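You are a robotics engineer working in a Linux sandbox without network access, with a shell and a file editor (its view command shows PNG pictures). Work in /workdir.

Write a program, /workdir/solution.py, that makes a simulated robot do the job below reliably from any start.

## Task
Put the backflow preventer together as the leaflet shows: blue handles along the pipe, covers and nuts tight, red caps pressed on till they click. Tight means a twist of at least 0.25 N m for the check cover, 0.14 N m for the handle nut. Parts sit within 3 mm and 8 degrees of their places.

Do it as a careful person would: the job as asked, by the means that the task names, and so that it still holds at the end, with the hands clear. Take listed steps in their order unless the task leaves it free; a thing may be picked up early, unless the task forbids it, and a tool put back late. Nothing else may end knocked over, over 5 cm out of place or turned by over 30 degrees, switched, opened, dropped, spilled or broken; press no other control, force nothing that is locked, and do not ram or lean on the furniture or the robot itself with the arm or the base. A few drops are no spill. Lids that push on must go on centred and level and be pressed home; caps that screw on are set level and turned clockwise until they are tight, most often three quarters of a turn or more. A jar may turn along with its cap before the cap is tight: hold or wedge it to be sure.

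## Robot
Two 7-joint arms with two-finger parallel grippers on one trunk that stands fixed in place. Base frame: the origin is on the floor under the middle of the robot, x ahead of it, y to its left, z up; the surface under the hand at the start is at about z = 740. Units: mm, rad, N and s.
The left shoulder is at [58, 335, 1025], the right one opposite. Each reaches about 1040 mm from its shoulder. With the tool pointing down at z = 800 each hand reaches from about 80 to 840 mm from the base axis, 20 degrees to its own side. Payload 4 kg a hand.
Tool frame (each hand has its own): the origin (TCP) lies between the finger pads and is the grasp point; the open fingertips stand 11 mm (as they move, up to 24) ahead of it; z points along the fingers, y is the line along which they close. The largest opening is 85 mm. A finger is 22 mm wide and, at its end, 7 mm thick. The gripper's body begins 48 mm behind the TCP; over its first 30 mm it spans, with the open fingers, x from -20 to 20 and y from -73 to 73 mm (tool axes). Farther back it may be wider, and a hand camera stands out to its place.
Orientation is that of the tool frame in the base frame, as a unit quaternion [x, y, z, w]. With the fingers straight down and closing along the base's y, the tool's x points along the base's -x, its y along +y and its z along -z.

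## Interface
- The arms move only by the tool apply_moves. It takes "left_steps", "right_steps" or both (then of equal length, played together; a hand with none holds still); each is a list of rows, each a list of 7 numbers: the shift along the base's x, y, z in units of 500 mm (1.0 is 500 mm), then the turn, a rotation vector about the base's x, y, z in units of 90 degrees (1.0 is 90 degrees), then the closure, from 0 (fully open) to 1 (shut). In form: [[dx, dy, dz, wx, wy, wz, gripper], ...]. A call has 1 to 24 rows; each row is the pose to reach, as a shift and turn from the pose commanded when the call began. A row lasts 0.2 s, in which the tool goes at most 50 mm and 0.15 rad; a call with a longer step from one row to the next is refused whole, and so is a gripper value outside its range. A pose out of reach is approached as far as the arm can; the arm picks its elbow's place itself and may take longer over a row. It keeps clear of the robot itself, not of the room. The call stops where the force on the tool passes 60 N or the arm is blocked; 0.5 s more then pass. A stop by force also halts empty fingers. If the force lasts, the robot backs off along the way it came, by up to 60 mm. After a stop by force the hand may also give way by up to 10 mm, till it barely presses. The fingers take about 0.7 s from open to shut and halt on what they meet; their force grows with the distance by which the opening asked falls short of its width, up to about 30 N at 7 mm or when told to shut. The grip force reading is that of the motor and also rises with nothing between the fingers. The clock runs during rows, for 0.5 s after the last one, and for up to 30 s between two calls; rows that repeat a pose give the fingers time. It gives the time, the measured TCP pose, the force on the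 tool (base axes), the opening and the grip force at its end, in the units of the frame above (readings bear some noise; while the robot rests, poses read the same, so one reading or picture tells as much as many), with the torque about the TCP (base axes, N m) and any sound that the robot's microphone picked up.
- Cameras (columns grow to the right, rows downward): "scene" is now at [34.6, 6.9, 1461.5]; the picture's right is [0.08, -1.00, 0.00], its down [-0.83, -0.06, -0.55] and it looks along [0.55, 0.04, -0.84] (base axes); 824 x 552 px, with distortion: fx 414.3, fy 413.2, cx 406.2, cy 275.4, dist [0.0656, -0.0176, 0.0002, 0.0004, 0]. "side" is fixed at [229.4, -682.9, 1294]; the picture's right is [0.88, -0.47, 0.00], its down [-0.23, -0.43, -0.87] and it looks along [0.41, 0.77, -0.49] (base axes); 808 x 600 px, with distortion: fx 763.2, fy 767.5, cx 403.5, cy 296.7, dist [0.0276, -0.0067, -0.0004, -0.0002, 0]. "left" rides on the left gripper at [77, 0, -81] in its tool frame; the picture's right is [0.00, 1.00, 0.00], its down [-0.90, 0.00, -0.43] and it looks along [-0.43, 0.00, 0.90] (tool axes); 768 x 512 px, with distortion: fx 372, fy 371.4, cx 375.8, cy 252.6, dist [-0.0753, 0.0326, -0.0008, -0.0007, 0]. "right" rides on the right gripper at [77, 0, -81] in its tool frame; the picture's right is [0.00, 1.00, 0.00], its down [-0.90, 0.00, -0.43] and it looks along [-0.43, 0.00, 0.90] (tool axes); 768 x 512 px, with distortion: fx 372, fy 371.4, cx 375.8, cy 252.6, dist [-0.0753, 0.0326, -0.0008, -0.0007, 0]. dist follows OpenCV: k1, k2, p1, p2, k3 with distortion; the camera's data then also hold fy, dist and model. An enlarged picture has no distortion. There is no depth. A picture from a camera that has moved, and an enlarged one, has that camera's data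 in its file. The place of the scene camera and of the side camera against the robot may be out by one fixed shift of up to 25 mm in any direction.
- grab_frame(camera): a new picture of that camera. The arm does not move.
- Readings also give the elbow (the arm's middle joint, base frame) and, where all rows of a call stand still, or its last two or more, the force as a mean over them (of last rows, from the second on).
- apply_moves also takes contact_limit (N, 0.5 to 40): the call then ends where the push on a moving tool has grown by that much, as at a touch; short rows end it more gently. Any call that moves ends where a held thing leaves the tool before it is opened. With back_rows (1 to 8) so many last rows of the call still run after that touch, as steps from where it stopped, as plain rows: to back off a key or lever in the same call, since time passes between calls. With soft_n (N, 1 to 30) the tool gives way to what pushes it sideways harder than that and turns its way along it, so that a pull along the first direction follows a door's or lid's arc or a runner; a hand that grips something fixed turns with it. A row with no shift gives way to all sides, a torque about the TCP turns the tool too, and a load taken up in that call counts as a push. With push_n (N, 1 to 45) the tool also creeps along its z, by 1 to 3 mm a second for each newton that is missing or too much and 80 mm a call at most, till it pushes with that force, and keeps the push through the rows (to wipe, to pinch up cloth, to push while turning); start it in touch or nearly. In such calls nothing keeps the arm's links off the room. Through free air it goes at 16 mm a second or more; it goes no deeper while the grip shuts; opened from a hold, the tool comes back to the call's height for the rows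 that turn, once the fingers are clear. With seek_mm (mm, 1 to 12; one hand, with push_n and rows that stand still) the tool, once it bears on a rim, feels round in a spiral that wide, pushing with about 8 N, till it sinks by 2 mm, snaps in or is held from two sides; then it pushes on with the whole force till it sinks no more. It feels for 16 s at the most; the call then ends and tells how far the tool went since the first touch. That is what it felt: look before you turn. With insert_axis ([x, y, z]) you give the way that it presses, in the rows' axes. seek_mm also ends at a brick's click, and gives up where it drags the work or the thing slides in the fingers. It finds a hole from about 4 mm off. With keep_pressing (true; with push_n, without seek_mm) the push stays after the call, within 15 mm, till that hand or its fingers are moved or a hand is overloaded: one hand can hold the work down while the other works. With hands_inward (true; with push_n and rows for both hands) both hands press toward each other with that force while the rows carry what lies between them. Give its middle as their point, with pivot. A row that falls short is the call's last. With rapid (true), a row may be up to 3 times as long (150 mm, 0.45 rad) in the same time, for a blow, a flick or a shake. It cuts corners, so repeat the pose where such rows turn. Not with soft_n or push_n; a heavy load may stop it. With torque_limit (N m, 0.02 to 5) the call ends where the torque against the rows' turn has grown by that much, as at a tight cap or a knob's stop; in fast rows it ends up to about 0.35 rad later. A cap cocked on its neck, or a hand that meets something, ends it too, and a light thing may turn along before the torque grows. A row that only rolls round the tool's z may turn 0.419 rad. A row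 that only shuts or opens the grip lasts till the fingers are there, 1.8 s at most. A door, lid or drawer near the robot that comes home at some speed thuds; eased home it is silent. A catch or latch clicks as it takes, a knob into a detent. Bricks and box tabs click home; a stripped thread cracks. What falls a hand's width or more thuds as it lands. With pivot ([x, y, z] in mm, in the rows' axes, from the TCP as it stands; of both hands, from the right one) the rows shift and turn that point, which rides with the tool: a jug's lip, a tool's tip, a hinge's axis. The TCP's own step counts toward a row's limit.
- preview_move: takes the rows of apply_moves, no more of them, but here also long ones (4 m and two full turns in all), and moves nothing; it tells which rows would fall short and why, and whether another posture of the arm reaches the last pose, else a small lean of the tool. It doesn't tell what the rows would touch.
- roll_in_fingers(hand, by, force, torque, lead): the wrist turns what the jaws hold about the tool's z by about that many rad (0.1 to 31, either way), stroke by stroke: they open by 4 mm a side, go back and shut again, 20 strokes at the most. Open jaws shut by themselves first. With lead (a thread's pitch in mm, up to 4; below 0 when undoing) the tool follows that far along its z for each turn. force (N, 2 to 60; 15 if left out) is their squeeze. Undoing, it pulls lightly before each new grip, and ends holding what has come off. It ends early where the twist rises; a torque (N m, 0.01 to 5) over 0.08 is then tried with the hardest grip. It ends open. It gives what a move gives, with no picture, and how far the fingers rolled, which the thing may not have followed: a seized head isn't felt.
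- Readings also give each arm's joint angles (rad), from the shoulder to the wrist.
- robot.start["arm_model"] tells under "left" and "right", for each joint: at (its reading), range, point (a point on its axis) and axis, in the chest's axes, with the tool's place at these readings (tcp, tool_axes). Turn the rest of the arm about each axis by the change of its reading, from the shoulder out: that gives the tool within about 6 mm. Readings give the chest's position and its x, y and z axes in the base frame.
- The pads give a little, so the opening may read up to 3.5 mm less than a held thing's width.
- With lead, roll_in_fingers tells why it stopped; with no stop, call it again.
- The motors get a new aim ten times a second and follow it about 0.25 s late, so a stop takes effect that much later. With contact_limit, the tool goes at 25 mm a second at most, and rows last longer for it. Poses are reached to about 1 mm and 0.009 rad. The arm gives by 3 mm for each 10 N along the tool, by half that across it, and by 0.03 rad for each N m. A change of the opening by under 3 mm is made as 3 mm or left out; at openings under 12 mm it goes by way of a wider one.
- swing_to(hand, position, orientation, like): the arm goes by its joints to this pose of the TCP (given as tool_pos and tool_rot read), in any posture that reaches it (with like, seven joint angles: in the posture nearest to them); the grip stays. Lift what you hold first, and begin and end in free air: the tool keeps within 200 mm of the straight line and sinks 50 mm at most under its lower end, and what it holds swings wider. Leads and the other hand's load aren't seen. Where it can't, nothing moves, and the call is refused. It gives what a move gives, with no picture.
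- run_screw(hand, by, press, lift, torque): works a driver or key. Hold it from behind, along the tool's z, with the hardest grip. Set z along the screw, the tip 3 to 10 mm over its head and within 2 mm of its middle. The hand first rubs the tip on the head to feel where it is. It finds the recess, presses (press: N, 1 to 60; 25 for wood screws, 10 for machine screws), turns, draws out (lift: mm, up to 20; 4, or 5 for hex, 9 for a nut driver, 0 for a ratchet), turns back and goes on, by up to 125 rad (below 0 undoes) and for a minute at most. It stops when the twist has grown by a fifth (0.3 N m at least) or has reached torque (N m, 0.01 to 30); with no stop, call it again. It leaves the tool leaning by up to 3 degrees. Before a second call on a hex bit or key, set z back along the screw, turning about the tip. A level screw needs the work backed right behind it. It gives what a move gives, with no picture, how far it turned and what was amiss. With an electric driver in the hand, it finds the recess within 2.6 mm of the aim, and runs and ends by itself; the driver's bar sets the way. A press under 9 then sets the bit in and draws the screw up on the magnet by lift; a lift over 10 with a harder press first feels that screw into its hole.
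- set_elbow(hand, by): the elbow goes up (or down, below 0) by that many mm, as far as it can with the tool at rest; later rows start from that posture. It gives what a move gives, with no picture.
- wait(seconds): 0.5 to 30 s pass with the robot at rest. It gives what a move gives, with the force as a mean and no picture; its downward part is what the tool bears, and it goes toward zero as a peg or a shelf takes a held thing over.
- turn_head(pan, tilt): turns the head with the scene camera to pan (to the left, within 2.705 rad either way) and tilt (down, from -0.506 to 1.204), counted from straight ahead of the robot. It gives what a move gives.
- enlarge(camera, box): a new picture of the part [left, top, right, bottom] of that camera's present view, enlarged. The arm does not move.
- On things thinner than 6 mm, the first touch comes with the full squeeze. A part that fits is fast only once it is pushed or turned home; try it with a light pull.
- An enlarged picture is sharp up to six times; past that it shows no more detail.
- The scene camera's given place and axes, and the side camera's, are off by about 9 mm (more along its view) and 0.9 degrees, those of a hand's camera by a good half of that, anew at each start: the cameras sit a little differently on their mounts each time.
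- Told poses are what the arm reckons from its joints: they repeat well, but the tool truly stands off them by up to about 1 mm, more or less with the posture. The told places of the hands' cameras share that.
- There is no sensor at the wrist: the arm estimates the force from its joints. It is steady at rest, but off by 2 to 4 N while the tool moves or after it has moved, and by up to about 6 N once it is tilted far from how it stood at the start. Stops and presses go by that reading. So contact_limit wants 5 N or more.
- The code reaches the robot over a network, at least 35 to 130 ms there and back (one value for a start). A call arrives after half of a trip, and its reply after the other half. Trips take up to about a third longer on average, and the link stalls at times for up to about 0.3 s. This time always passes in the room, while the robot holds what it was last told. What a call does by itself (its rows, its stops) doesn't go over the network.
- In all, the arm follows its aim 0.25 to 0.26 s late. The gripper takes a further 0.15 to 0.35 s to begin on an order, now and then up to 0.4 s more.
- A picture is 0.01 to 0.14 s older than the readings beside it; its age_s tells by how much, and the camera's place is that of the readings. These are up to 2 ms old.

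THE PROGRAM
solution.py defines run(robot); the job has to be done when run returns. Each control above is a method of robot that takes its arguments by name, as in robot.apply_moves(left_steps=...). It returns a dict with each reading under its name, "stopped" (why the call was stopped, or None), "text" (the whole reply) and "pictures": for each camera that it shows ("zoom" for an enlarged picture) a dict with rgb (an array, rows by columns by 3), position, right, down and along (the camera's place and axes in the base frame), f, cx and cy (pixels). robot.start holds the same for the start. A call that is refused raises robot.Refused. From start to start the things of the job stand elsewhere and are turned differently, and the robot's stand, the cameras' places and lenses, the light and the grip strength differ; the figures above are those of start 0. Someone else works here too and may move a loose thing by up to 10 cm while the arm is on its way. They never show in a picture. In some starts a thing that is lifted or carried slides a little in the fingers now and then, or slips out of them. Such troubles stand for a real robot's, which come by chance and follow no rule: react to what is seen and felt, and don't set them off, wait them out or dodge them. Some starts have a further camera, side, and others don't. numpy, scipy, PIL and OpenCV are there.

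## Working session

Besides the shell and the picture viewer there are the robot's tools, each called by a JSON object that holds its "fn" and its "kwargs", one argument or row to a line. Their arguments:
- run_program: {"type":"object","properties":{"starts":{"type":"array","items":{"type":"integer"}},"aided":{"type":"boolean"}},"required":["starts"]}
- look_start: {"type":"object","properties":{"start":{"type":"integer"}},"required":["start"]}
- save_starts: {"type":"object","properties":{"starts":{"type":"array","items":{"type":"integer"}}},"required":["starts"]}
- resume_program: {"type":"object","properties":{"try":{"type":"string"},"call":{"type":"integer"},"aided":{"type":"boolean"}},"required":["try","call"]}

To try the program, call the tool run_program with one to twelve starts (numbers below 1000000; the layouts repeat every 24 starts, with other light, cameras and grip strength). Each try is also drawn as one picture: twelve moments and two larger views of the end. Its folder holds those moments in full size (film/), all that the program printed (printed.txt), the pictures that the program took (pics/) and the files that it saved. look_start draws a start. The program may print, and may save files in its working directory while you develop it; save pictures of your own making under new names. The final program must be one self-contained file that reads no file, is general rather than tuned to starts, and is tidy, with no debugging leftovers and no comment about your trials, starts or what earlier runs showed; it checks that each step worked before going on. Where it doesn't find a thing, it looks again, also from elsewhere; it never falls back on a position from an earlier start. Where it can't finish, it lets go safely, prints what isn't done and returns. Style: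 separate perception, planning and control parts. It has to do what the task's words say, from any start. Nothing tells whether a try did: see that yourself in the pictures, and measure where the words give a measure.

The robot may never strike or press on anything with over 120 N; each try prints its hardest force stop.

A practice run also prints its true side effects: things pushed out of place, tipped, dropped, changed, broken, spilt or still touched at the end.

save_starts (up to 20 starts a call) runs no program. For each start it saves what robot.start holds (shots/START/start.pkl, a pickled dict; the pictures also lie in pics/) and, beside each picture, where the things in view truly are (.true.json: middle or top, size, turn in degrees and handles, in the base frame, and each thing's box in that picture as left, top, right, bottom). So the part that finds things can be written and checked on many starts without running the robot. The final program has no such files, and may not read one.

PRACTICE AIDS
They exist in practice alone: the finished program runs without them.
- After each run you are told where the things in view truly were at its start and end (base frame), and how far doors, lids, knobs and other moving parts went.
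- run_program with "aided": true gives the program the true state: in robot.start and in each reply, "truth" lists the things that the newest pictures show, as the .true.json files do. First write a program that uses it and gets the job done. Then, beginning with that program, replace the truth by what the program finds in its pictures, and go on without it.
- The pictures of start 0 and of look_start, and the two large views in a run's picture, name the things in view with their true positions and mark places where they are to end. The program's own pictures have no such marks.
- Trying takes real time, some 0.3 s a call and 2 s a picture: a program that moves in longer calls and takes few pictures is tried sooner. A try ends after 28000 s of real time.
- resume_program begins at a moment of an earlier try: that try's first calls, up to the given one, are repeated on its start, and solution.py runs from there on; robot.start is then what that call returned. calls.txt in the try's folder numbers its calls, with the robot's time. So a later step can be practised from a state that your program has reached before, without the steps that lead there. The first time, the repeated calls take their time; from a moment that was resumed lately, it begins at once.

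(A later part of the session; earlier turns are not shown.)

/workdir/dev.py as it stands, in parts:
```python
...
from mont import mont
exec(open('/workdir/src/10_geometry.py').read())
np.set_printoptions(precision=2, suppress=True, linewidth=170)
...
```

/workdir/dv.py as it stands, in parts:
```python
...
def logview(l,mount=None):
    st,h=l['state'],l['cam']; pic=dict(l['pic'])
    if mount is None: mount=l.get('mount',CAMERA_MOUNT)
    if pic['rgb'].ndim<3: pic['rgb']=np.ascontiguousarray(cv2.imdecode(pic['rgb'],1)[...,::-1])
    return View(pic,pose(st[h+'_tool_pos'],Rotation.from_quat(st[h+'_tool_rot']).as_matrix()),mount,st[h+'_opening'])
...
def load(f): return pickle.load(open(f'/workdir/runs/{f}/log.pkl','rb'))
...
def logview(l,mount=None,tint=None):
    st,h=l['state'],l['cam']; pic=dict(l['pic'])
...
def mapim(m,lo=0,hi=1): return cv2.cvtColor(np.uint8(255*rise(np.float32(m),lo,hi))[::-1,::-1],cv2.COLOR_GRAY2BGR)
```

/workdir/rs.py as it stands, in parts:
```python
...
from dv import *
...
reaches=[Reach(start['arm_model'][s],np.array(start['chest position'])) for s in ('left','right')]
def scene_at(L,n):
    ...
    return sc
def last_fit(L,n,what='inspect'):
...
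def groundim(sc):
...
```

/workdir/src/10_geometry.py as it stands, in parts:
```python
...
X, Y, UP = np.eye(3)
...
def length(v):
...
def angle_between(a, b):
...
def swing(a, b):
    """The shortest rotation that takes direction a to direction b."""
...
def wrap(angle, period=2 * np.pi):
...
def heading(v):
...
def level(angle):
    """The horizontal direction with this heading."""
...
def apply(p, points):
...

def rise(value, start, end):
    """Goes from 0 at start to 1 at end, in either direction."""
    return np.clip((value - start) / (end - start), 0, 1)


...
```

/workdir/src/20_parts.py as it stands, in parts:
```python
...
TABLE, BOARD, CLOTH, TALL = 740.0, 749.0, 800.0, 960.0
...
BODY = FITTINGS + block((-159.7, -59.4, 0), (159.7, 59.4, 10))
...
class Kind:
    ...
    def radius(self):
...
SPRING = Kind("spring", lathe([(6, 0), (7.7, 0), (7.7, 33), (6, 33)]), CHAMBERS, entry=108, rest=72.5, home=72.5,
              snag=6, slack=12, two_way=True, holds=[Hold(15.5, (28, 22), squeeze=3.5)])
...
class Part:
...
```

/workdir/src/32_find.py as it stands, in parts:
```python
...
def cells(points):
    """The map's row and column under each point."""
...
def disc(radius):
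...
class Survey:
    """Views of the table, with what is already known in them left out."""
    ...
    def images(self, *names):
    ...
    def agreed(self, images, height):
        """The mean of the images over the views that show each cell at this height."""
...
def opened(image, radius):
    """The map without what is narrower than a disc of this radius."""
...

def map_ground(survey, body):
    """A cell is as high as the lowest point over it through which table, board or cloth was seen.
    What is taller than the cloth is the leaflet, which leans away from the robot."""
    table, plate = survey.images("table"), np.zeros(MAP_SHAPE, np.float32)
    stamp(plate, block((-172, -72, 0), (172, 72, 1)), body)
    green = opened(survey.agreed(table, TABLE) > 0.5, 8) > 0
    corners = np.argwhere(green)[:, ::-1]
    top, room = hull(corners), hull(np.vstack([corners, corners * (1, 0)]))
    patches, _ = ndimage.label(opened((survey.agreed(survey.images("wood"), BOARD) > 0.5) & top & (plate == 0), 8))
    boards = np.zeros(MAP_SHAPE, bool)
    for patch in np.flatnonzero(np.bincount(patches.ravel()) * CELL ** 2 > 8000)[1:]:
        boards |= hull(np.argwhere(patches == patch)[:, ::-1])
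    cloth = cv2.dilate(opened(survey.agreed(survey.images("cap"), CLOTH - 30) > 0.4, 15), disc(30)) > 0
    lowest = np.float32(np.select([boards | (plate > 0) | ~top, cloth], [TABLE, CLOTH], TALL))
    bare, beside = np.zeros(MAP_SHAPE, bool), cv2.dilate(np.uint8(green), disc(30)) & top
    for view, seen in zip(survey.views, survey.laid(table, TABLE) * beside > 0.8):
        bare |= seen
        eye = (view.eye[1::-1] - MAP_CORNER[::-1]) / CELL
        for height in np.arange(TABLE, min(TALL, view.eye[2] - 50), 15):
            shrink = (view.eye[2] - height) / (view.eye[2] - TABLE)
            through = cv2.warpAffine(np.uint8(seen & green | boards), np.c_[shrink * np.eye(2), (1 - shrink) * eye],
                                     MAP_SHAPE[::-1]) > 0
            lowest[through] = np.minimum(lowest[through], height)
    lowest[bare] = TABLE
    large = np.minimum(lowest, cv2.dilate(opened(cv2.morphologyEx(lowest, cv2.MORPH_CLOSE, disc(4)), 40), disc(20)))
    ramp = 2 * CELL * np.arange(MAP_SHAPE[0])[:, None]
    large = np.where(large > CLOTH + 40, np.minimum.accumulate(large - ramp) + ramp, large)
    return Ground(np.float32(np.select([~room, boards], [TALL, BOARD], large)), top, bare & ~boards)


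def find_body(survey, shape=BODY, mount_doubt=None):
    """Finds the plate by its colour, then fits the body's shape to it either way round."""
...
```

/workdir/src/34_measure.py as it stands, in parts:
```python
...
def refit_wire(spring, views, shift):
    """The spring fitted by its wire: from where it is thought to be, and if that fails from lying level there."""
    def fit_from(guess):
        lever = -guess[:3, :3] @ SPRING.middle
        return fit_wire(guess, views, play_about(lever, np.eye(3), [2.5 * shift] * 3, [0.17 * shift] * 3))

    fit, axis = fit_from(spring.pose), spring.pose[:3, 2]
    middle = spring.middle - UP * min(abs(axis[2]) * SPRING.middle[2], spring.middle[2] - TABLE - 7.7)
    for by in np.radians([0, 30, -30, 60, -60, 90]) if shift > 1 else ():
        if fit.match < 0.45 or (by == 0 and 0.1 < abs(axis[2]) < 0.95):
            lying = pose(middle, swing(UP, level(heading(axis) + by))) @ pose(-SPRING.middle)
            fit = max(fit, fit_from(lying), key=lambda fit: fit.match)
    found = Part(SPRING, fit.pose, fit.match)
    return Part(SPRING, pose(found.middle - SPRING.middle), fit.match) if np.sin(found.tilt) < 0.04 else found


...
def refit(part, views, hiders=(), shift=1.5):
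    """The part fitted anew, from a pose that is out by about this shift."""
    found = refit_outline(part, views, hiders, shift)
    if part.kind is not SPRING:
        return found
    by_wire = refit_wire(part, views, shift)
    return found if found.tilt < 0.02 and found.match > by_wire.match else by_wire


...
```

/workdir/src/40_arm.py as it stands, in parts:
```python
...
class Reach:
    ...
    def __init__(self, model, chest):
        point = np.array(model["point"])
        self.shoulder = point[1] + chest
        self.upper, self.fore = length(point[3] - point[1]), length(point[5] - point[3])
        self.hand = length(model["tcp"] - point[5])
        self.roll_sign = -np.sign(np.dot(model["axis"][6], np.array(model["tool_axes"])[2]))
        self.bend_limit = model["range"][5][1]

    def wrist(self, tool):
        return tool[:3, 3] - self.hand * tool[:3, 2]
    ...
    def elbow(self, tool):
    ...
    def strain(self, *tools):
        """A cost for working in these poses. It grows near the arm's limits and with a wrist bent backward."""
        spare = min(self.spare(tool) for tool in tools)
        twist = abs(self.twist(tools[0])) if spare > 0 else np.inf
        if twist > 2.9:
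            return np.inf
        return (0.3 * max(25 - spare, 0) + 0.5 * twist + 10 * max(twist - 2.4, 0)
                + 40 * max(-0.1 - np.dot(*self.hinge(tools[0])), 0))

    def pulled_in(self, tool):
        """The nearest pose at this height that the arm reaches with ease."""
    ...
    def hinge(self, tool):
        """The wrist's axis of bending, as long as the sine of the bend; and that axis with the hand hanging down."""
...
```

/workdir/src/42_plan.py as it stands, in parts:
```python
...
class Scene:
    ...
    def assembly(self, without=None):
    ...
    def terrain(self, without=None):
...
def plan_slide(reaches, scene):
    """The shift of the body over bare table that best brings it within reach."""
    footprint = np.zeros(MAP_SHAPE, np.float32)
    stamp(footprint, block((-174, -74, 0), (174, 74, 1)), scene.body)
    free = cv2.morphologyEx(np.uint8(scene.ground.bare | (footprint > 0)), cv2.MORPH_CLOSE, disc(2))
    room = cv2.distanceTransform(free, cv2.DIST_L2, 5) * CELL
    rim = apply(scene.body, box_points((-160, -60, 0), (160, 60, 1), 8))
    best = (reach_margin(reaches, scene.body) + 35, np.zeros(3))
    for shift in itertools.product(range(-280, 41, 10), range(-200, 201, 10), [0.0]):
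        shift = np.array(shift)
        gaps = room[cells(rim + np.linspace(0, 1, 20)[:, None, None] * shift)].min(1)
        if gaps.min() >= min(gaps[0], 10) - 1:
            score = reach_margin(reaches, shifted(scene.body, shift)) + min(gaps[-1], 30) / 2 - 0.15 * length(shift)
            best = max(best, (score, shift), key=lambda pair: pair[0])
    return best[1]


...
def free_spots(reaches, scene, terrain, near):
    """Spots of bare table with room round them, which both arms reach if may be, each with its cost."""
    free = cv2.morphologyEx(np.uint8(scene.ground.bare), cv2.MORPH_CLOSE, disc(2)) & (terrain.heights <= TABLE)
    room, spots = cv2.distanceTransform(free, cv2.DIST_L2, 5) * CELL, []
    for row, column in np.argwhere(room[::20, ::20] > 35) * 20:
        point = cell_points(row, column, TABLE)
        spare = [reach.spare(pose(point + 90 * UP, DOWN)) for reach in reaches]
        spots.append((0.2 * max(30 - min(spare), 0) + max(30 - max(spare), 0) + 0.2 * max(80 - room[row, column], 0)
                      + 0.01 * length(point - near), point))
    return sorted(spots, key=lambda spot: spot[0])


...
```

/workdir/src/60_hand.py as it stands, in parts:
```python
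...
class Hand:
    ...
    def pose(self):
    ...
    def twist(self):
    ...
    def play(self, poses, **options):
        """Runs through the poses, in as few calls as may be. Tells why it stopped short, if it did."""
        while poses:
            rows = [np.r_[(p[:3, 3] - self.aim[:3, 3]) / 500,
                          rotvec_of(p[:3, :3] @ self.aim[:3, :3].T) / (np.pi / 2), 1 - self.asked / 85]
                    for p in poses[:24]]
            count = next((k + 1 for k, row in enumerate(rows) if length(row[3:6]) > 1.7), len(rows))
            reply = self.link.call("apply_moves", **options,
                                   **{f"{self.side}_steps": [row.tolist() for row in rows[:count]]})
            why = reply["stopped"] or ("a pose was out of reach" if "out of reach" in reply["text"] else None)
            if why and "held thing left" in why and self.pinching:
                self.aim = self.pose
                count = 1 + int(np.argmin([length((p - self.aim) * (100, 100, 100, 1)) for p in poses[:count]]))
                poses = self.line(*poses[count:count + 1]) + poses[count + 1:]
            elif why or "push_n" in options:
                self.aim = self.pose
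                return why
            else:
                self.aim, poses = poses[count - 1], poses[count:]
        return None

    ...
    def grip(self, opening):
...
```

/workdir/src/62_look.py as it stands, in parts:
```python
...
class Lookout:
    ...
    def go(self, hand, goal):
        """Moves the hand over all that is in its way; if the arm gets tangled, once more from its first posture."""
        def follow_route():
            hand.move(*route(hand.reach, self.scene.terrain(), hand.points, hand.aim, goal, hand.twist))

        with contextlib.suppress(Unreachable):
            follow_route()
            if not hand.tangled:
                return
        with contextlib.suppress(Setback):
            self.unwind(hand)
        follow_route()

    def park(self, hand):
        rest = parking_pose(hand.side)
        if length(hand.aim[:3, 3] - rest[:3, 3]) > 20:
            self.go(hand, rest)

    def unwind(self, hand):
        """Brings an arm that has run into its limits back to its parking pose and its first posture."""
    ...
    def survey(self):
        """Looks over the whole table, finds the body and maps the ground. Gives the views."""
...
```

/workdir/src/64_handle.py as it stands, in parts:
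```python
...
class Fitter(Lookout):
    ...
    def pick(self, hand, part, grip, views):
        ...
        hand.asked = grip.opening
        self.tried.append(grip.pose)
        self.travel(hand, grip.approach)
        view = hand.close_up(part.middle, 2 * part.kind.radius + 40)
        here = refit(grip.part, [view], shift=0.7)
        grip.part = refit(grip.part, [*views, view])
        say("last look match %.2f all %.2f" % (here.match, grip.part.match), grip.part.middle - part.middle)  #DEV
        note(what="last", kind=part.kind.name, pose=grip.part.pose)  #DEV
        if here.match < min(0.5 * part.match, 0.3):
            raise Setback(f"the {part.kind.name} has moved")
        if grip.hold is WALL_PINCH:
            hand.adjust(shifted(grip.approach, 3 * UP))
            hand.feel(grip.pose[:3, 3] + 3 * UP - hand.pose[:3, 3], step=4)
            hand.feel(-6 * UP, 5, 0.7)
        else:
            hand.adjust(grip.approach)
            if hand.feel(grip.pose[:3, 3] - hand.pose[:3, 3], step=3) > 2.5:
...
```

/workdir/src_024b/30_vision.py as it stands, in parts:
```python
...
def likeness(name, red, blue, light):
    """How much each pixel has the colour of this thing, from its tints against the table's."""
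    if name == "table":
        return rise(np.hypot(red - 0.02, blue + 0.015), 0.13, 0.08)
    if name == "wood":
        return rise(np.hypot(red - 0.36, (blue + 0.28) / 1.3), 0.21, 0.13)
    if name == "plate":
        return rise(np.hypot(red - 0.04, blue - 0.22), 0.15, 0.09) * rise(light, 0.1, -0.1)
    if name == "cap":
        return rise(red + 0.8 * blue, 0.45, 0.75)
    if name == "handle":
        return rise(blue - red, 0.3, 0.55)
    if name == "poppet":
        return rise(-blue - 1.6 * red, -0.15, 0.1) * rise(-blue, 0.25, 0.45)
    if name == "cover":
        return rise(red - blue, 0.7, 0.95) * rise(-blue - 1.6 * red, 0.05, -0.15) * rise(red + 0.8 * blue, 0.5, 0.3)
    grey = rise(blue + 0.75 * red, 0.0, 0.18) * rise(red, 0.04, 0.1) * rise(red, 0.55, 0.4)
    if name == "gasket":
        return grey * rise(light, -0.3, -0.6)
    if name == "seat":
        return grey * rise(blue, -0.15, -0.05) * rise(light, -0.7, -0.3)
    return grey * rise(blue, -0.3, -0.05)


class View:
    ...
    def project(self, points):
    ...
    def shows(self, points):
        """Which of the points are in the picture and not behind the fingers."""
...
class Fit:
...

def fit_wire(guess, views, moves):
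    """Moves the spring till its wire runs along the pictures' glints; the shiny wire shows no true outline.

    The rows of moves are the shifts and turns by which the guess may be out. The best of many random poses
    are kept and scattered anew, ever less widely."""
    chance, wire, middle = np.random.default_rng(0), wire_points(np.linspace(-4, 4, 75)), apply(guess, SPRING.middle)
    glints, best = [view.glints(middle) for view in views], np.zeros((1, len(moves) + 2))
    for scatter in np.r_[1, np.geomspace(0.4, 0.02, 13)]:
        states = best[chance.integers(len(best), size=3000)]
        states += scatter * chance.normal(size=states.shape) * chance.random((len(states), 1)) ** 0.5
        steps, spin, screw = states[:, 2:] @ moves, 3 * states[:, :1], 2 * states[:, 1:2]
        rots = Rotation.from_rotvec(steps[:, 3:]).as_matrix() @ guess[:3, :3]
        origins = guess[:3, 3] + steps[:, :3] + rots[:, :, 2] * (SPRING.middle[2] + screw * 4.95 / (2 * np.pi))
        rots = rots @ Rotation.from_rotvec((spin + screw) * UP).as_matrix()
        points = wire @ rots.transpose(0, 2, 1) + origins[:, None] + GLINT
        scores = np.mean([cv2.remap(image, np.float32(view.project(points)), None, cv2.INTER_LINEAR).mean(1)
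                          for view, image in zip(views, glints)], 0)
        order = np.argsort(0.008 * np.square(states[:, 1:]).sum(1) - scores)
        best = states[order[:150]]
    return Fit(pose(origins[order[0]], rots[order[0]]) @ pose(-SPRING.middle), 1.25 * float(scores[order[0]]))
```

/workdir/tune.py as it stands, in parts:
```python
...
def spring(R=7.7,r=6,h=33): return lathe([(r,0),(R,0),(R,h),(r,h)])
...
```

```bash
cd /workdir && grep -n "=====\|^inspect\|SETBACK\|^plan\|^stock\|^survey" runs/026_start55/say.txt | cut -c1-200 | sed -n '1,22p'; echo ...; grep -n "=====\|^inspect\|SETBACK\|^plan\|^stock" runs/026_start55/say.txt | cut -c1-200 | sed -n '/===== nut/,$p' | head -14
```

```text
17:survey body [629.97 -46.51 740.  ] 170.81053939856582 0.719172591366254
59:survey body [559.86 -69.53 739.98] 170.85785830712356 0.7063043102021674
60:stock cover[617. 286. 768.] t0 r0.60; cover[ 620. -367.  772.] t29 r0.33; handle[ 752. -319.  753.] t0 r0.88; handle[647. 387. 750.] t44 r0.73; poppet[450. 148. 764.] t0 r0.58; cap[ 729. -227.  746
61:===== cap left (86, -40) [712. 349. 757.] 149.3 real 200
65:inspect cap [711.23 350.29 756.48] moved [-0.47  0.91 -0.82] foot 748.5 tilt 0.0 match 0.75 out 0.72
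66:plan (0, 11, 7) w 16.8 cost 0.1 lean 0 -> (86, -40) cost 0.0 drop 0.0 lean 0
100:===== cap right (-86, -40) [ 729. -227.  746.] 216.2 real 279
104:inspect cap [ 729.24 -227.26  748.02] moved [-0.16 -0.44  1.76] foot 740.0 tilt 179.9 match 0.75 out 0.78
107:inspect cap [ 729.07 -227.12  748.  ] moved [-0.33 -0.3   1.75] foot 740.0 tilt 180.0 match 0.74 out 0.83
108:plan (150, 8, 2) w 16.8 cost 21.9 lean 30 -> [ 420.  -200.   748.4] cost 28.7 drop 2.9 lean 60
121:SETBACK cap Unreachable a pose was out of reach
143:survey body [559.7  -69.12 739.95] 171.04069074110572 0.6569019384953
144:stock cover[616. 286. 766.] t0 r0.64; cover[ 616. -374.  767.] t0 r0.57; handle[646. 387. 747.] t46 r0.86; handle[ 752. -319.  753.] t0 r0.82; poppet[450. 148. 763.] t0 r0.51; poppet[ 546. -369.  
146:===== cap right (0, -40) [ 590. -565.  753.] 331.8 real 444
150:inspect cap [ 576.82 -573.04  758.97] moved [-12.96  -8.22   6.47] foot 748.5 tilt 71.9 match 0.19 out 0.16
153:inspect cap [ 582.04 -567.01  759.24] moved [-7.74 -2.19  6.73] foot 749.0 tilt 74.2 match 0.24 out 0.19
154:SETBACK cap Missing the cap is not where it was seen
170:survey body [560.1  -69.9  740.01] 170.92947362656193 0.6773454173161622
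171:stock cover[617. 286. 768.] t0 r0.65; cover[ 615. -374.  767.] t0 r0.59; handle[ 752. -320.  753.] t0 r0.86; handle[646. 388. 749.] t44 r0.83; poppet[ 545. -370.  774.] t0 r0.68; poppet[450. 148. 
173:===== cap right (0, -40) [ 467. -616.  748.] 403.7 real 533
176:inspect cap [ 467.82 -618.55  748.02] moved [ 0.43 -2.22 -0.43] foot 740.0 tilt 179.8 match 0.77 out 0.77
179:inspect cap [ 467.66 -618.72  748.01] moved [ 0.28 -2.39 -0.43] foot 740.0 tilt 179.9 match 0.76 out 0.81
...
639:===== nut left (128, 0) [682. 329. 763.] 1357.2 real 2168
643:inspect nut [680.1  330.95 759.81] moved [-1.68  1.57 -2.87] foot 756.6 tilt 0.0 match 0.88 out 0.43
644:plan (0, 3.2, 2) w 13.1 cost 4.0 lean 0 -> (128, 0) cost 0.1 drop 0.0 lean 0
682:===== nut right (-128, 0) [ 680. -452.  756.] 1593.7 real 3029
687:inspect nut [ 680.89 -448.69  759.74] moved [0.81 2.89 3.61] foot 756.5 tilt 0.0 match 0.84 out 0.29
688:SETBACK nut Setback there is no way to take the nut
691:===== nut right (-128, 0) [ 681. -449.  760.] 1614.0 real 3047
694:inspect nut [ 680.76 -448.71  759.81] moved [-0.13 -0.02  0.07] foot 756.6 tilt 0.0 match 0.87 out 0.29
695:SETBACK nut Setback there is no way to take the nut
698:===== nut right (-128, 0) [ 681. -449.  760.] 1625.5 real 3058
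701:inspect nut [ 681.03 -448.35  759.84] moved [0.26 0.36 0.03] foot 756.6 tilt 0.0 match 0.86 out 0.23
702:SETBACK nut Setback there is no way to take the nut
705:===== nut right (-128, 0) [ 681. -448.  760.] 1636.0 real 3069
708:inspect nut [ 680.91 -448.6   759.78] moved [-0.12 -0.25 -0.06] foot 756.6 tilt 0.0 match 0.87 out 0.30
```

```bash
cd /workdir && awk '/===== cap right/{f++} f==2{print}' runs/026_start55/say.txt | cut -c1-290 | sed -n '5,34p'
```

```text
inspect cap [ 576.82 -573.04  758.97] moved [-12.96  -8.22   6.47] foot 748.5 tilt 71.9 match 0.19 out 0.16
  .196 362.7  right_s=24 [568.0, -570.6, 882.8] F[1.6, 0.0, 0.7] T-0.04 o39.6/0.0 q[-1.1, 1.1, -1.2]
  .197 367.2  right_s=20 [549.8, -565.0, 901.7] F[0.3, 0.9, -0.9] T0.08 o39.6/0.1 q[-0.5, 0.8, -2.9]
inspect cap [ 582.04 -567.01  759.24] moved [-7.74 -2.19  6.73] foot 749.0 tilt 74.2 match 0.24 out 0.19
SETBACK cap Missing the cap is not where it was seen
  .199 372.8  right_s=23 [419.3, -465.2, 987.4] F[-1.1, -0.3, -0.9] T-0.03 o39.6/0.1 q[-1.4, 1.3, -0.7]
  .200 374.6  right_s=6 [399.9, -449.8, 1000.0] F[-0.5, -0.5, 0.4] T-0.19 o39.6/0.0 q[-1.5, 1.4, -0.4]
  .201 377.1  left_st=10 [420.0, 229.9, 1010.2] F[-1.4, 0.0, -0.1] T-0.09 o0.0/23.6 q[-0.8, 1.1, -0.5]
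  .203 379.1  left_st=7 [560.0, 230.1, 1009.6] F[-2.6, 0.1, -0.4] T0.12 o0.0/23.6 q[-0.7, 0.9, -0.6]
  .205 381.1  left_st=7 [720.1, 229.7, 1009.8] F[-1.1, 0.2, -1.4] T-0.01 o0.0/24.1 q[-0.6, 0.9, -0.6]
  .207 383.8  left_st=10 [719.8, 500.7, 1009.9] F[-2.1, 0.7, 0.2] T-0.07 o0.0/23.6 q[-0.7, 0.9, -0.0]
  .209 385.8  left_st=7 [559.7, 499.7, 1009.8] F[-1.9, 1.3, 1.1] T-0.11 o0.0/23.9 q[-0.8, 0.9, 0.1]
  .211 387.8  left_st=7 [420.2, 499.6, 1010.5] F[0.4, -0.6, -0.7] T0.1 o0.0/23.6 q[-0.9, 1.1, 0.2]
  .213 389.2  left_st=4 [400.4, 470.0, 1000.4] F[-1.0, -0.7, 0.6] T0.12 o0.0/23.6 q[-0.9, 1.2, 0.1]
  .214 392.8  right_s=15 [420.3, -30.0, 1009.5] F[-0.1, 0.1, 0.3] T0.07 o0.0/24.3 q[-1.1, 1.3, -1.2]
  .216 394.8  right_s=7 [559.8, -30.4, 1010.0] F[-1.2, 0.8, 0.1] T-0.02 o0.0/24.3 q[-1.0, 1.2, -1.2]
  .218 396.8  right_s=7 [719.7, -30.3, 1010.4] F[-1.8, 0.4, 0.9] T-0.07 o0.0/24.3 q[-0.9, 1.2, -1.0]
  .220 399.6  right_s=11 [720.0, -309.4, 1010.1] F[0.0, 2.2, -0.1] T-0.03 o0.0/24.0 q[-1.0, 1.0, -0.6]
  .222 401.7  right_s=7 [559.7, -309.6, 1010.0] F[-0.5, 0.6, -0.4] T0.04 o0.0/24.4 q[-1.2, 1.0, -0.7]
  .224 403.7  right_s=7 [420.1, -310.1, 1009.7] F[0.3, -1.1, 0.7] T-0.24 o0.0/24.0 q[-1.4, 1.2, -0.6]
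survey body [560.1  -69.9  740.01] 170.92947362656193 0.6773454173161622
stock cover[617. 286. 768.] t0 r0.65; cover[ 615. -374.  767.] t0 r0.59; handle[ 752. -320.  753.] t0 r0.86; handle[646. 388. 749.] t44 r0.83; poppet[ 545. -370.  774.] t0 r0.68; poppet[450. 148. 764.] t0 r0.59; cap[ 756. -373.  755.] t0 r0.70; cap[ 467. -616.  748.] t179 r0.69; seat[ 545.
slide [0. 0. 0.]
```

```bash
cd /workdir && sed -n '108,126p' runs/026_start55/say.txt | cut -c1-330; grep -n "^plan\|SETBACK\|=====" runs/026_start55/say.txt | sed -n '7,14p' | cut -c1-160; cat > t_nut.py <<'EOF'
from rs import *
L=load('026_start55'); n=L[-1]['n']; sc=scene_at(L,n); p=last_fit(L,n)
print(p.middle); sc.loose=[p]
rm=groundim(sc); cv2.imwrite('tmp/a.png',rm)
t=sc.terrain(without=p); print(t.heights[cells(p.middle)])
EOF
rm -f tmp/a.png; python3 t_nut.py
```

```text
plan (150, 8, 2) w 16.8 cost 21.9 lean 30 -> [ 420.  -200.   748.4] cost 28.7 drop 2.9 lean 60
  .146 242.2  right_s=7 [712.2, -213.3, 784.9] F[0.2, -0.2, 0.2] T0.03 o26.7/0.1 q[-0.7, 1.1, 1.2]
last look match 0.76 all 0.73 [ 0.03 -0.    0.  ]
  .148 243.5  right_s=3 [712.7, -213.7, 785.7] F[0.0, -0.6, 0.1] T-0.05 o26.7/0.1 q[-0.7, 1.1, 1.3]
  .149 245.6  contact=6.0 right_s=8 [720.3, -220.5, 767.6] F[-1.0, 0.1, 2.1] T-0.04 o26.7/0.1 q[-0.7, 1.0, 1.3]
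  .150 247.2  right_s=2 [720.4, -220.5, 767.7] F[-1.0, 0.0, 4.1] T-0.04 o16.8/24.3 q[-0.7, 1.0, 1.3]
  .151 249.7  contact=15 right_s=10 [720.4, -220.3, 792.7] F[-1.5, -0.1, -0.2] T-0.01 o16.8/24.3 q[-0.7, 1.0, 1.3]
load cap shift [ 0.66 -0.04  0.79] turn [-0.1  0.2  0.3] match 0.81
  .153 255.2  right_s=24 [439.5, -195.8, 795.3] F[-1.1, 0.2, 0.9] T0.14 o16.8/24.5 q[-0.6, 1.5, -2.9]
  .154 256.8  right_s=7 [425.7, -194.8, 791.1] F[-1.2, 0.2, 0.8] T0.11 o16.8/24.8 q[-1.0, 2.0, -3.1] right hand out of reach, approached as far as the arm can: row 2 (row 2: joint 6, 7 at its end (1 is at the shoulder); short by 11.0 mm and 0.087 rad)
  .155 258.4  right_s=5 [426.0, -194.5, 960.2] F[-1.7, 0.1, 0.2] T0.2 o16.8/24.0 q[-1.1, 1.7, -2.6]
  .156 269.4 swing hand=right positio=[400.0, -450.0, 1000.0] like=[-0.43, 0.55, -1.12, 1.4, 0.49, 1.49, 0.0] orienta=[1.0, -0.0, 0.0, 0.0] [400.0, -449.5, 999.9] F[-0.2, 0.5, -1.3] T-0.07 o16.8/24.0 q[-0.7, 1.1, 0.2]
  .157 274.1  right_s=16 [423.8, -201.9, 814.8] F[-0.9, 1.8, 1.7] T0.01 o16.8/24.0 q[-0.8, 1.6, -3.1] right hand out of reach, approached as far as the arm can: row 11 (row 11: joint 7 at its end (1 is at the shoulder); short by 8.0 mm and 0.035 rad)
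SETBACK cap Unreachable a pose was out of reach
  .158 275.1  right_s=6 [423.1, -201.6, 813.4] F[-1.0, 0.1, 1.5] T0.01 o16.8/24.4 q[-1.0, 1.7, -3.1] right hand out of reach, approached as far as the arm can: row 1 (row 1: joint 7 at its end (1 is at the shoulder); short by 21.0 mm and 0.105 rad)
  .159 276.6  right_s=4 [423.2, -201.6, 960.8] F[-1.0, -1.2, 1.3] T0.0 o16.8/24.2 q[-1.2, 1.6, -2.6]
  .160 281.6  right_s=10 [413.4, -195.8, 837.0] F[-1.2, -0.9, 2.0] T0.17 o16.8/24.1 q[0.7, 0.4, -3.1] right hand out of reach, approached as far as the arm can: row 5 (row 5: the arm would meet the robot's body; short by 34.0 mm and 0.035 rad)
  .161 282.4  right_s=6 [413.4, -195.7, 836.8] F[-1.2, -0.8, 1.9] T0.16 o16.8/24.3 q[0.7, 0.4, -3.1] right hand out of reach, approached as far as the arm can: row 1 (row 1: the arm would meet the robot's body; short by 25.0 mm and 0.017 rad)
  .162 283.6  right_s=3 [412.8, -196.1, 960.6] F[0.0, 0.3, 1.0] T-0.02 o16.8/24.1 q[0.7, 0.8, -2.5]
154:SETBACK cap Missing the cap is not where it was seen
173:===== cap right (0, -40) [ 467. -616.  748.] 403.7 real 533
180:plan (160, 8, 2) w 16.8 cost 13.0 lean 20 -> [ 340.  -280.   748.4] cost 42.9 drop 3.4 lean 70
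194:===== cap right (0, -40) [ 346. -285.  752.] 469.1 real 604
202:plan (60, 11, 2) w 16.8 cost 11.3 lean 30 -> (0, -40) cost 23.0 drop 0.0 lean 60
233:===== cap right (-86, -40) [ 756. -373.  755.] 526.9 real 674
238:plan (10, 11, 7) w 16.8 cost 1.4 lean 10 -> (-86, -40) cost 0.7 drop 0.0 lean 10
270:===== seat left (42, 0) [476. 260. 756.] 579.7 real 742
[ 681.06 -448.45  759.5 ]
770.0
```

View /workdir/tmp/a.png

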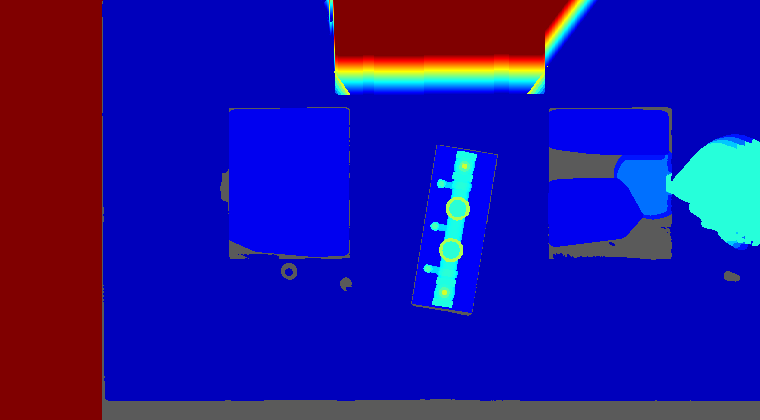

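```bash
cd /workdir && cat > t_wood.py <<'EOF'
from rs import *
run,n=sys.argv[1],int(sys.argv[2]); L=load(run)
n=max(l['n'] for l in L for f in l.get('fits',[]) if 'ground' in f and l['n']<=n)
S=[l for l in L if l['tag']=='survey' and l['n']<=n and l['box'] is None][-12:]
sc=scene_at(L,n); V=[logview(l) for l in S]; s=Survey(V,sc.assembly())
w=s.agreed(s.images('wood'),BOARD)
a=np.vstack([cv2.resize(V[k].rgb[...,::-1],(480,320)) for k in (9,10)])
b=np.vstack([cv2.resize(cv2.cvtColor(np.uint8(255*likeness('wood',*V[k].colours)),cv2.COLOR_GRAY2BGR),(480,320)) for k in (9,10)])
cv2.imwrite('tmp/a.png',np.hstack([a,b,cv2.resize(mapim(w)[:,300:],(700,640))]))
for k in (4,10):
    v=V[k]; print(v.tint)
    for P in ((640,-330,749),(580,-420,749),(700,-420,749),(720,-280,749),(650,250,749),(560,330,749)):
        if v.shows(np.array([P],float))[0]:
            u=np.int32(v.project(np.array(P,float))); print(k,P,v.rgb[u[1],u[0]],[round(float(c[u[1]-3:u[1]+3,u[0]-3:u[0]+3].mean()),2) for c in v.colours])
EOF
rm -f tmp/a.png; python3 t_wood.py 026_start55 2000
cat > t_joint.py <<'EOF'
from rs import *
rows=[]
for run in sorted(glob.glob('runs/02[46]_*')):
    for l in load(run[5:]):
        h=l['cam']; st=l['state']; R=reaches[h=='right']; T=pose(st[h+'_tool_pos'],Rotation.from_quat(st[h+'_tool_rot']).as_matrix()); q=st[h+'_joint angles']
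        rows.append((np.degrees(angle_between(T[:3,2],-UP)),wrap(R.roll_sign*q[6]-R.twist(T)),q[5]-angle_between(R.wrist(T)-R.elbow(T),T[:3,2]),q[5],q[2]*(1 if h=='left' else -1),q[4]))
r=np.array(rows); r=r[(r[:,3]>0.2)]
for lo,hi in ((0,5),(5,20),(20,35),(35,50),(50,90)):
    s=r[(r[:,0]>=lo)&(r[:,0]<hi)]; print(lo,hi,len(s),'dtwist',np.percentile(s[:,1],[1,10,50,90,99]),'dbend',np.percentile(s[:,2],[1,10,50,90,99]),'q3',np.percentile(s[:,4],[1,50,99]))
print(reaches[0].hand,reaches[0].upper,reaches[0].fore)
EOF
python3 t_joint.py
```

```text
[-0.07 -0.22]
4 (650, 250, 749) [255 226 164] [0.3, -0.1, 0.3]
4 (560, 330, 749) [255 243 190] [0.13, -0.02, 0.38]
[-0.05 -0.24]
10 (640, -330, 749) [220 169 106] [0.3, -0.21, 0.08]
10 (580, -420, 749) [225 175 114] [0.3, -0.18, 0.1]
10 (700, -420, 749) [236 215 152] [0.14, -0.09, 0.28]
10 (720, -280, 749) [232 201 137] [0.19, -0.13, 0.22]
0 5 1680 dtwist [-0.49 -0.31 -0.01  0.26  0.56] dbend [-0.02 -0.01  0.01  0.09  0.22] q3 [-0.94  0.02  1.01]
5 20 1245 dtwist [-0.64 -0.37 -0.02  0.36  0.69] dbend [-0.03 -0.01  0.04  0.21  0.46] q3 [-1.14  0.07  1.16]
20 35 480 dtwist [-0.6  -0.35 -0.05  0.38  0.65] dbend [-0.12 -0.02  0.02  0.14  0.35] q3 [-1.07  0.07  1.11]
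35 50 124 dtwist [-1.59 -0.45 -0.11  0.23  2.28] dbend [-0.41 -0.28 -0.07  0.2   0.44] q3 [-1.08  0.27  1.33]
50 90 52 dtwist [-0.86 -0.82  0.09  0.49  0.5 ] dbend [-0.9  -0.84 -0.45  0.09  0.12] q3 [-1.46 -0.35  1.18]
309.5008077533886 420.733811334435 314.4904768033525
```

View /workdir/tmp/a.png

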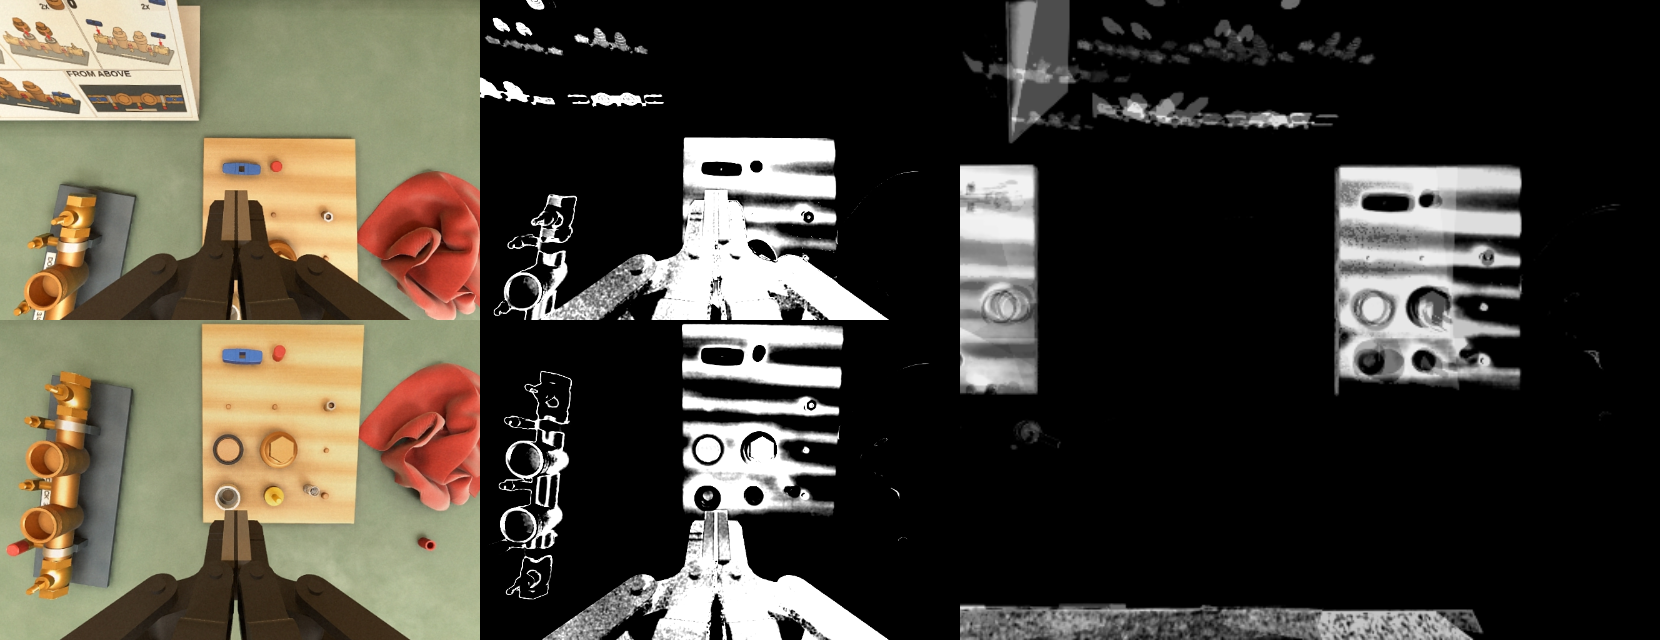

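```bash
cd /workdir && python3 - <<'EOF'
def sub(f,a,b,n=1):
    s=open(f).read(); assert s.count(a)>=1,(f,a); open(f,'w').write(s.replace(a,b) if n==0 else s.replace(a,b,n))
f='src/30_vision.py'
sub(f,'''        return rise(np.hypot(red - 0.36, (blue + 0.28) / 1.3), 0.21, 0.13)''','''        return rise(red - 0.3 * blue, 0.1, 0.15) * rise(red, 0.62, 0.52) * rise(blue, 0.06, 0.0)''')
sub(f,'''    return Fit(pose(origins[order[0]], rots[order[0]]) @ pose(-SPRING.middle), 1.25 * float(scores[order[0]]))''',
'''    return Fit(spring_pose(origins[order[0]], rots[order[0], :, 2], guess), 1.25 * float(scores[order[0]]))''')
sub(f,'''def fit_wire(guess, views, moves):''','''def spring_pose(middle, axis, like):
    """The spring's pose with this middle and axis that is turned least from another."""
    return pose(middle, swing(like[:3, 2], axis) @ like[:3, :3]) @ pose(-SPRING.middle)


def fit_wire(guess, views, moves):''')
f='src/34_measure.py'
sub(f,'''            lying = pose(middle, swing(UP, level(heading(axis) + by))) @ pose(-SPRING.middle)
            fit = max(fit, fit_from(lying), key=lambda fit: fit.match)
    found = Part(SPRING, fit.pose, fit.match)
    return Part(SPRING, pose(found.middle - SPRING.middle), fit.match) if np.sin(found.tilt) < 0.04 else found
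''','''            lying = spring_pose(middle, level(heading(axis) + by), spring.pose)
            fit = max(fit, fit_from(lying), key=lambda fit: fit.match)
    middle, axis = apply(fit.pose, SPRING.middle), fit.pose[:3, 2]
    axis = UP * np.sign(axis[2]) if length(axis[:2]) < 0.04 else axis
    return Part(SPRING, spring_pose(middle, axis, spring.pose), fit.match)
''')
sub(f,'''    return found if found.tilt < 0.02 and found.match > by_wire.match else by_wire''','''    return found if np.sin(found.tilt) < 0.02 and found.match > by_wire.match else by_wire''')
f='src/32_find.py'
sub(f,'''    patches, _ = ndimage.label(opened((survey.agreed(survey.images("wood"), BOARD) > 0.5) & top & (plate == 0), 8))
''','''    wood = opened((survey.agreed(survey.images("wood"), BOARD) > 0.5) & top & (plate == 0), 8)
    patches, _ = ndimage.label(opened(closed(wood, 14), 36))
''')
sub(f,'''def map_ground(''','''def closed(image, radius):
    """The map without the gaps that are narrower than a disc of this radius."""
    return cv2.morphologyEx(np.float32(image), cv2.MORPH_CLOSE, disc(radius))


def map_ground(''')
sub(f,'''opened(cv2.morphologyEx(lowest, cv2.MORPH_CLOSE, disc(4)), 40)''','''opened(closed(lowest, 4), 40)''')
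f='src/42_plan.py'
sub(f,'''cv2.morphologyEx(np.uint8(scene.ground.bare | (footprint > 0)), cv2.MORPH_CLOSE, disc(2))''','''np.uint8(closed(scene.ground.bare | (footprint > 0), 2))''')
sub(f,'''cv2.morphologyEx(np.uint8(scene.ground.bare), cv2.MORPH_CLOSE, disc(2))''','''np.uint8(closed(scene.ground.bare, 2))''')
f='src/40_arm.py'
sub(f,'''        twist = abs(self.twist(tools[0])) if spare > 0 else np.inf
        if twist > 2.9:
            return np.inf
        return (0.3 * max(25 - spare, 0) + 0.5 * twist + 10 * max(twist - 2.4, 0)
                + 40 * max(-0.1 - np.dot(*self.hinge(tools[0])), 0))
''','''        twist = abs(self.twist(tools[0])) if spare > 0 else np.inf
        if twist > 2.9:
            return np.inf
        return (0.3 * max(25 - spare, 0) + 0.5 * twist + 14 * max(twist - 2.4 + 1.2 * (1 + tools[0][2, 2]), 0)
                + 40 * max(-0.1 - np.dot(*self.hinge(tools[0])), 0)
                + sum(40 for other in self.missed if apart(other, tools[0]) < 80))
''')
sub(f,'''        """A cost for working in these poses. It grows near the arm's limits and with a wrist bent backward."""''',
'''        """A cost for working in these poses. It grows near the arm's limits, the sooner the more the tool leans,
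        with a wrist bent backward, and near poses that the arm has failed to reach."""''')
sub(f,'''        self.bend_limit = model["range"][5][1]
''','''        self.bend_limit = model["range"][5][1]
        self.missed = []
''')
sub('src/10_geometry.py','''def rise(value''','''def apart(a, b):
    """A distance between two poses, in which a turn by 0.1 rad counts as 14 mm."""
    return length((a - b) * (100, 100, 100, 1))


def rise(value''')
sub('src/60_hand.py','''length((p - self.aim) * (100, 100, 100, 1))''','''apart(p, self.aim)''')
sub('src/62_look.py','''            self.unwind(hand)
        follow_route()
''','''            self.unwind(hand)
        try:
            follow_route()
        except Unreachable:
            hand.reach.missed.append(goal)
            raise
''')
f='src/64_handle.py'
sub(f,'''        if here.match < min(0.5 * part.match, 0.3):''','''        if here.match < min(0.5 * part.match, 0.3) or apart(grip.pose, self.tried[-1]) > 30:''')
EOF
cat > t_boards.py <<'EOF'
from rs import *
cal=pickle.load(open('tmp/cal.pkl','rb')); ims=[]
for run in sorted(glob.glob('runs/02[2346]_*')):
    L=load(run[5:]); s=int(run.split('start')[1])
    if '022_' in run: V=[logview(l,cal[s,l['cam']]) for l in L]; B=find_body(Survey(V)).pose; sets=[(V,B)]
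    else:
        ns=[l['n'] for l in L for f in l.get('fits',[]) if 'ground' in f][:1]
        sets=[([logview(l) for l in L if l['tag']=='survey' and l['n']<=n and l['box'] is None][-12:],scene_at(L,n).body) for n in ns]
    for V,B in sets:
        g=map_ground(Survey(V,[(BODY,B)]),B); lab,k=ndimage.label(g.heights==BOARD)
        out=[]
        for i in range(1,k+1):
            pts=np.argwhere(lab==i)
            if len(pts)>500: r=cv2.minAreaRect(np.float32(pts)); out.append('%dx%d f%.2f'%(*sorted(np.array(r[1])*2),len(pts)/r[1][0]/r[1][1]))
        print(run[5:],out,end=' | ',flush=True)
        im=cv2.applyColorMap(np.uint8(255*rise(g.heights,730,830)),cv2.COLORMAP_JET); im[~g.bare&(g.heights<=TABLE)]=(90,90,90); ims.append(cv2.resize(im[::-1,::-1],(304,168),interpolation=cv2.INTER_AREA))
ims+=[ims[0]*0]*(-len(ims)%5); cv2.imwrite('tmp/a.png',np.vstack([np.hstack(ims[k:k+5]) for k in range(0,len(ims),5)]))
EOF
rm -f tmp/a.png; timeout 570 python3 t_boards.py
```

```text
022_start24 ['239x303 f0.98', '241x301 f0.99'] | 022_start25 ['243x301 f1.00', '244x304 f0.97'] | 022_start26 ['244x308 f0.97', '245x301 f0.99'] | 022_start27 ['244x302 f0.99', '244x306 f0.99'] | 022_start28 ['246x302 f0.99', '243x301 f1.00'] | 022_start29 ['243x313 f0.97', '244x302 f0.99'] | 022_start30 ['242x302 f1.00', '242x300 f1.00'] | 022_start31 ['242x302 f0.99', '239x301 f0.99'] | 022_start32 ['242x308 f0.98', '246x302 f0.99'] | 022_start33 ['245x310 f0.97', '241x299 f0.98'] | 022_start34 ['244x304 f0.99', '241x301 f0.98'] | 022_start35 ['242x306 f0.97', '244x304 f0.99'] | 023_start25 ['244x302 f0.95', '244x304 f0.98'] | 023_start26 ['244x308 f0.97', '242x302 f1.00'] | 023_start29 ['244x314 f0.97', '242x302 f0.99'] | 024_start28 ['244x302 f0.95', '239x299 f0.99'] | 024_start31 ['246x302 f0.99',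 '241x299 f1.00'] | 024_start33 ['244x309 f0.97', '241x301 f0.97'] | 024_start39 ['245x301 f0.98', '241x301 f0.98'] | 024_start42 ['243x303 f0.98', '244x304 f0.98'] | 024_start46 ['248x303 f0.97', '242x304 f0.99'] | 026_start48 ['242x304 f0.96', '241x299 f0.99'] | 026_start52 ['244x302 f0.99', '239x301 f0.99'] | 026_start55 ['245x299 f0.98', '240x300 f0.99'] | 026_start56 ['242x306 f0.98', '242x302 f0.99'] | 026_start62 ['245x308 f0.97', '242x302 f0.98'] | 026_start64 ['248x304 f0.98', '244x302 f0.99'] | 026_start66 ['241x305 f0.99', '241x303 f0.96'] | 026_start67 ['242x302 f0.99', '244x302 f0.94'] | 
```

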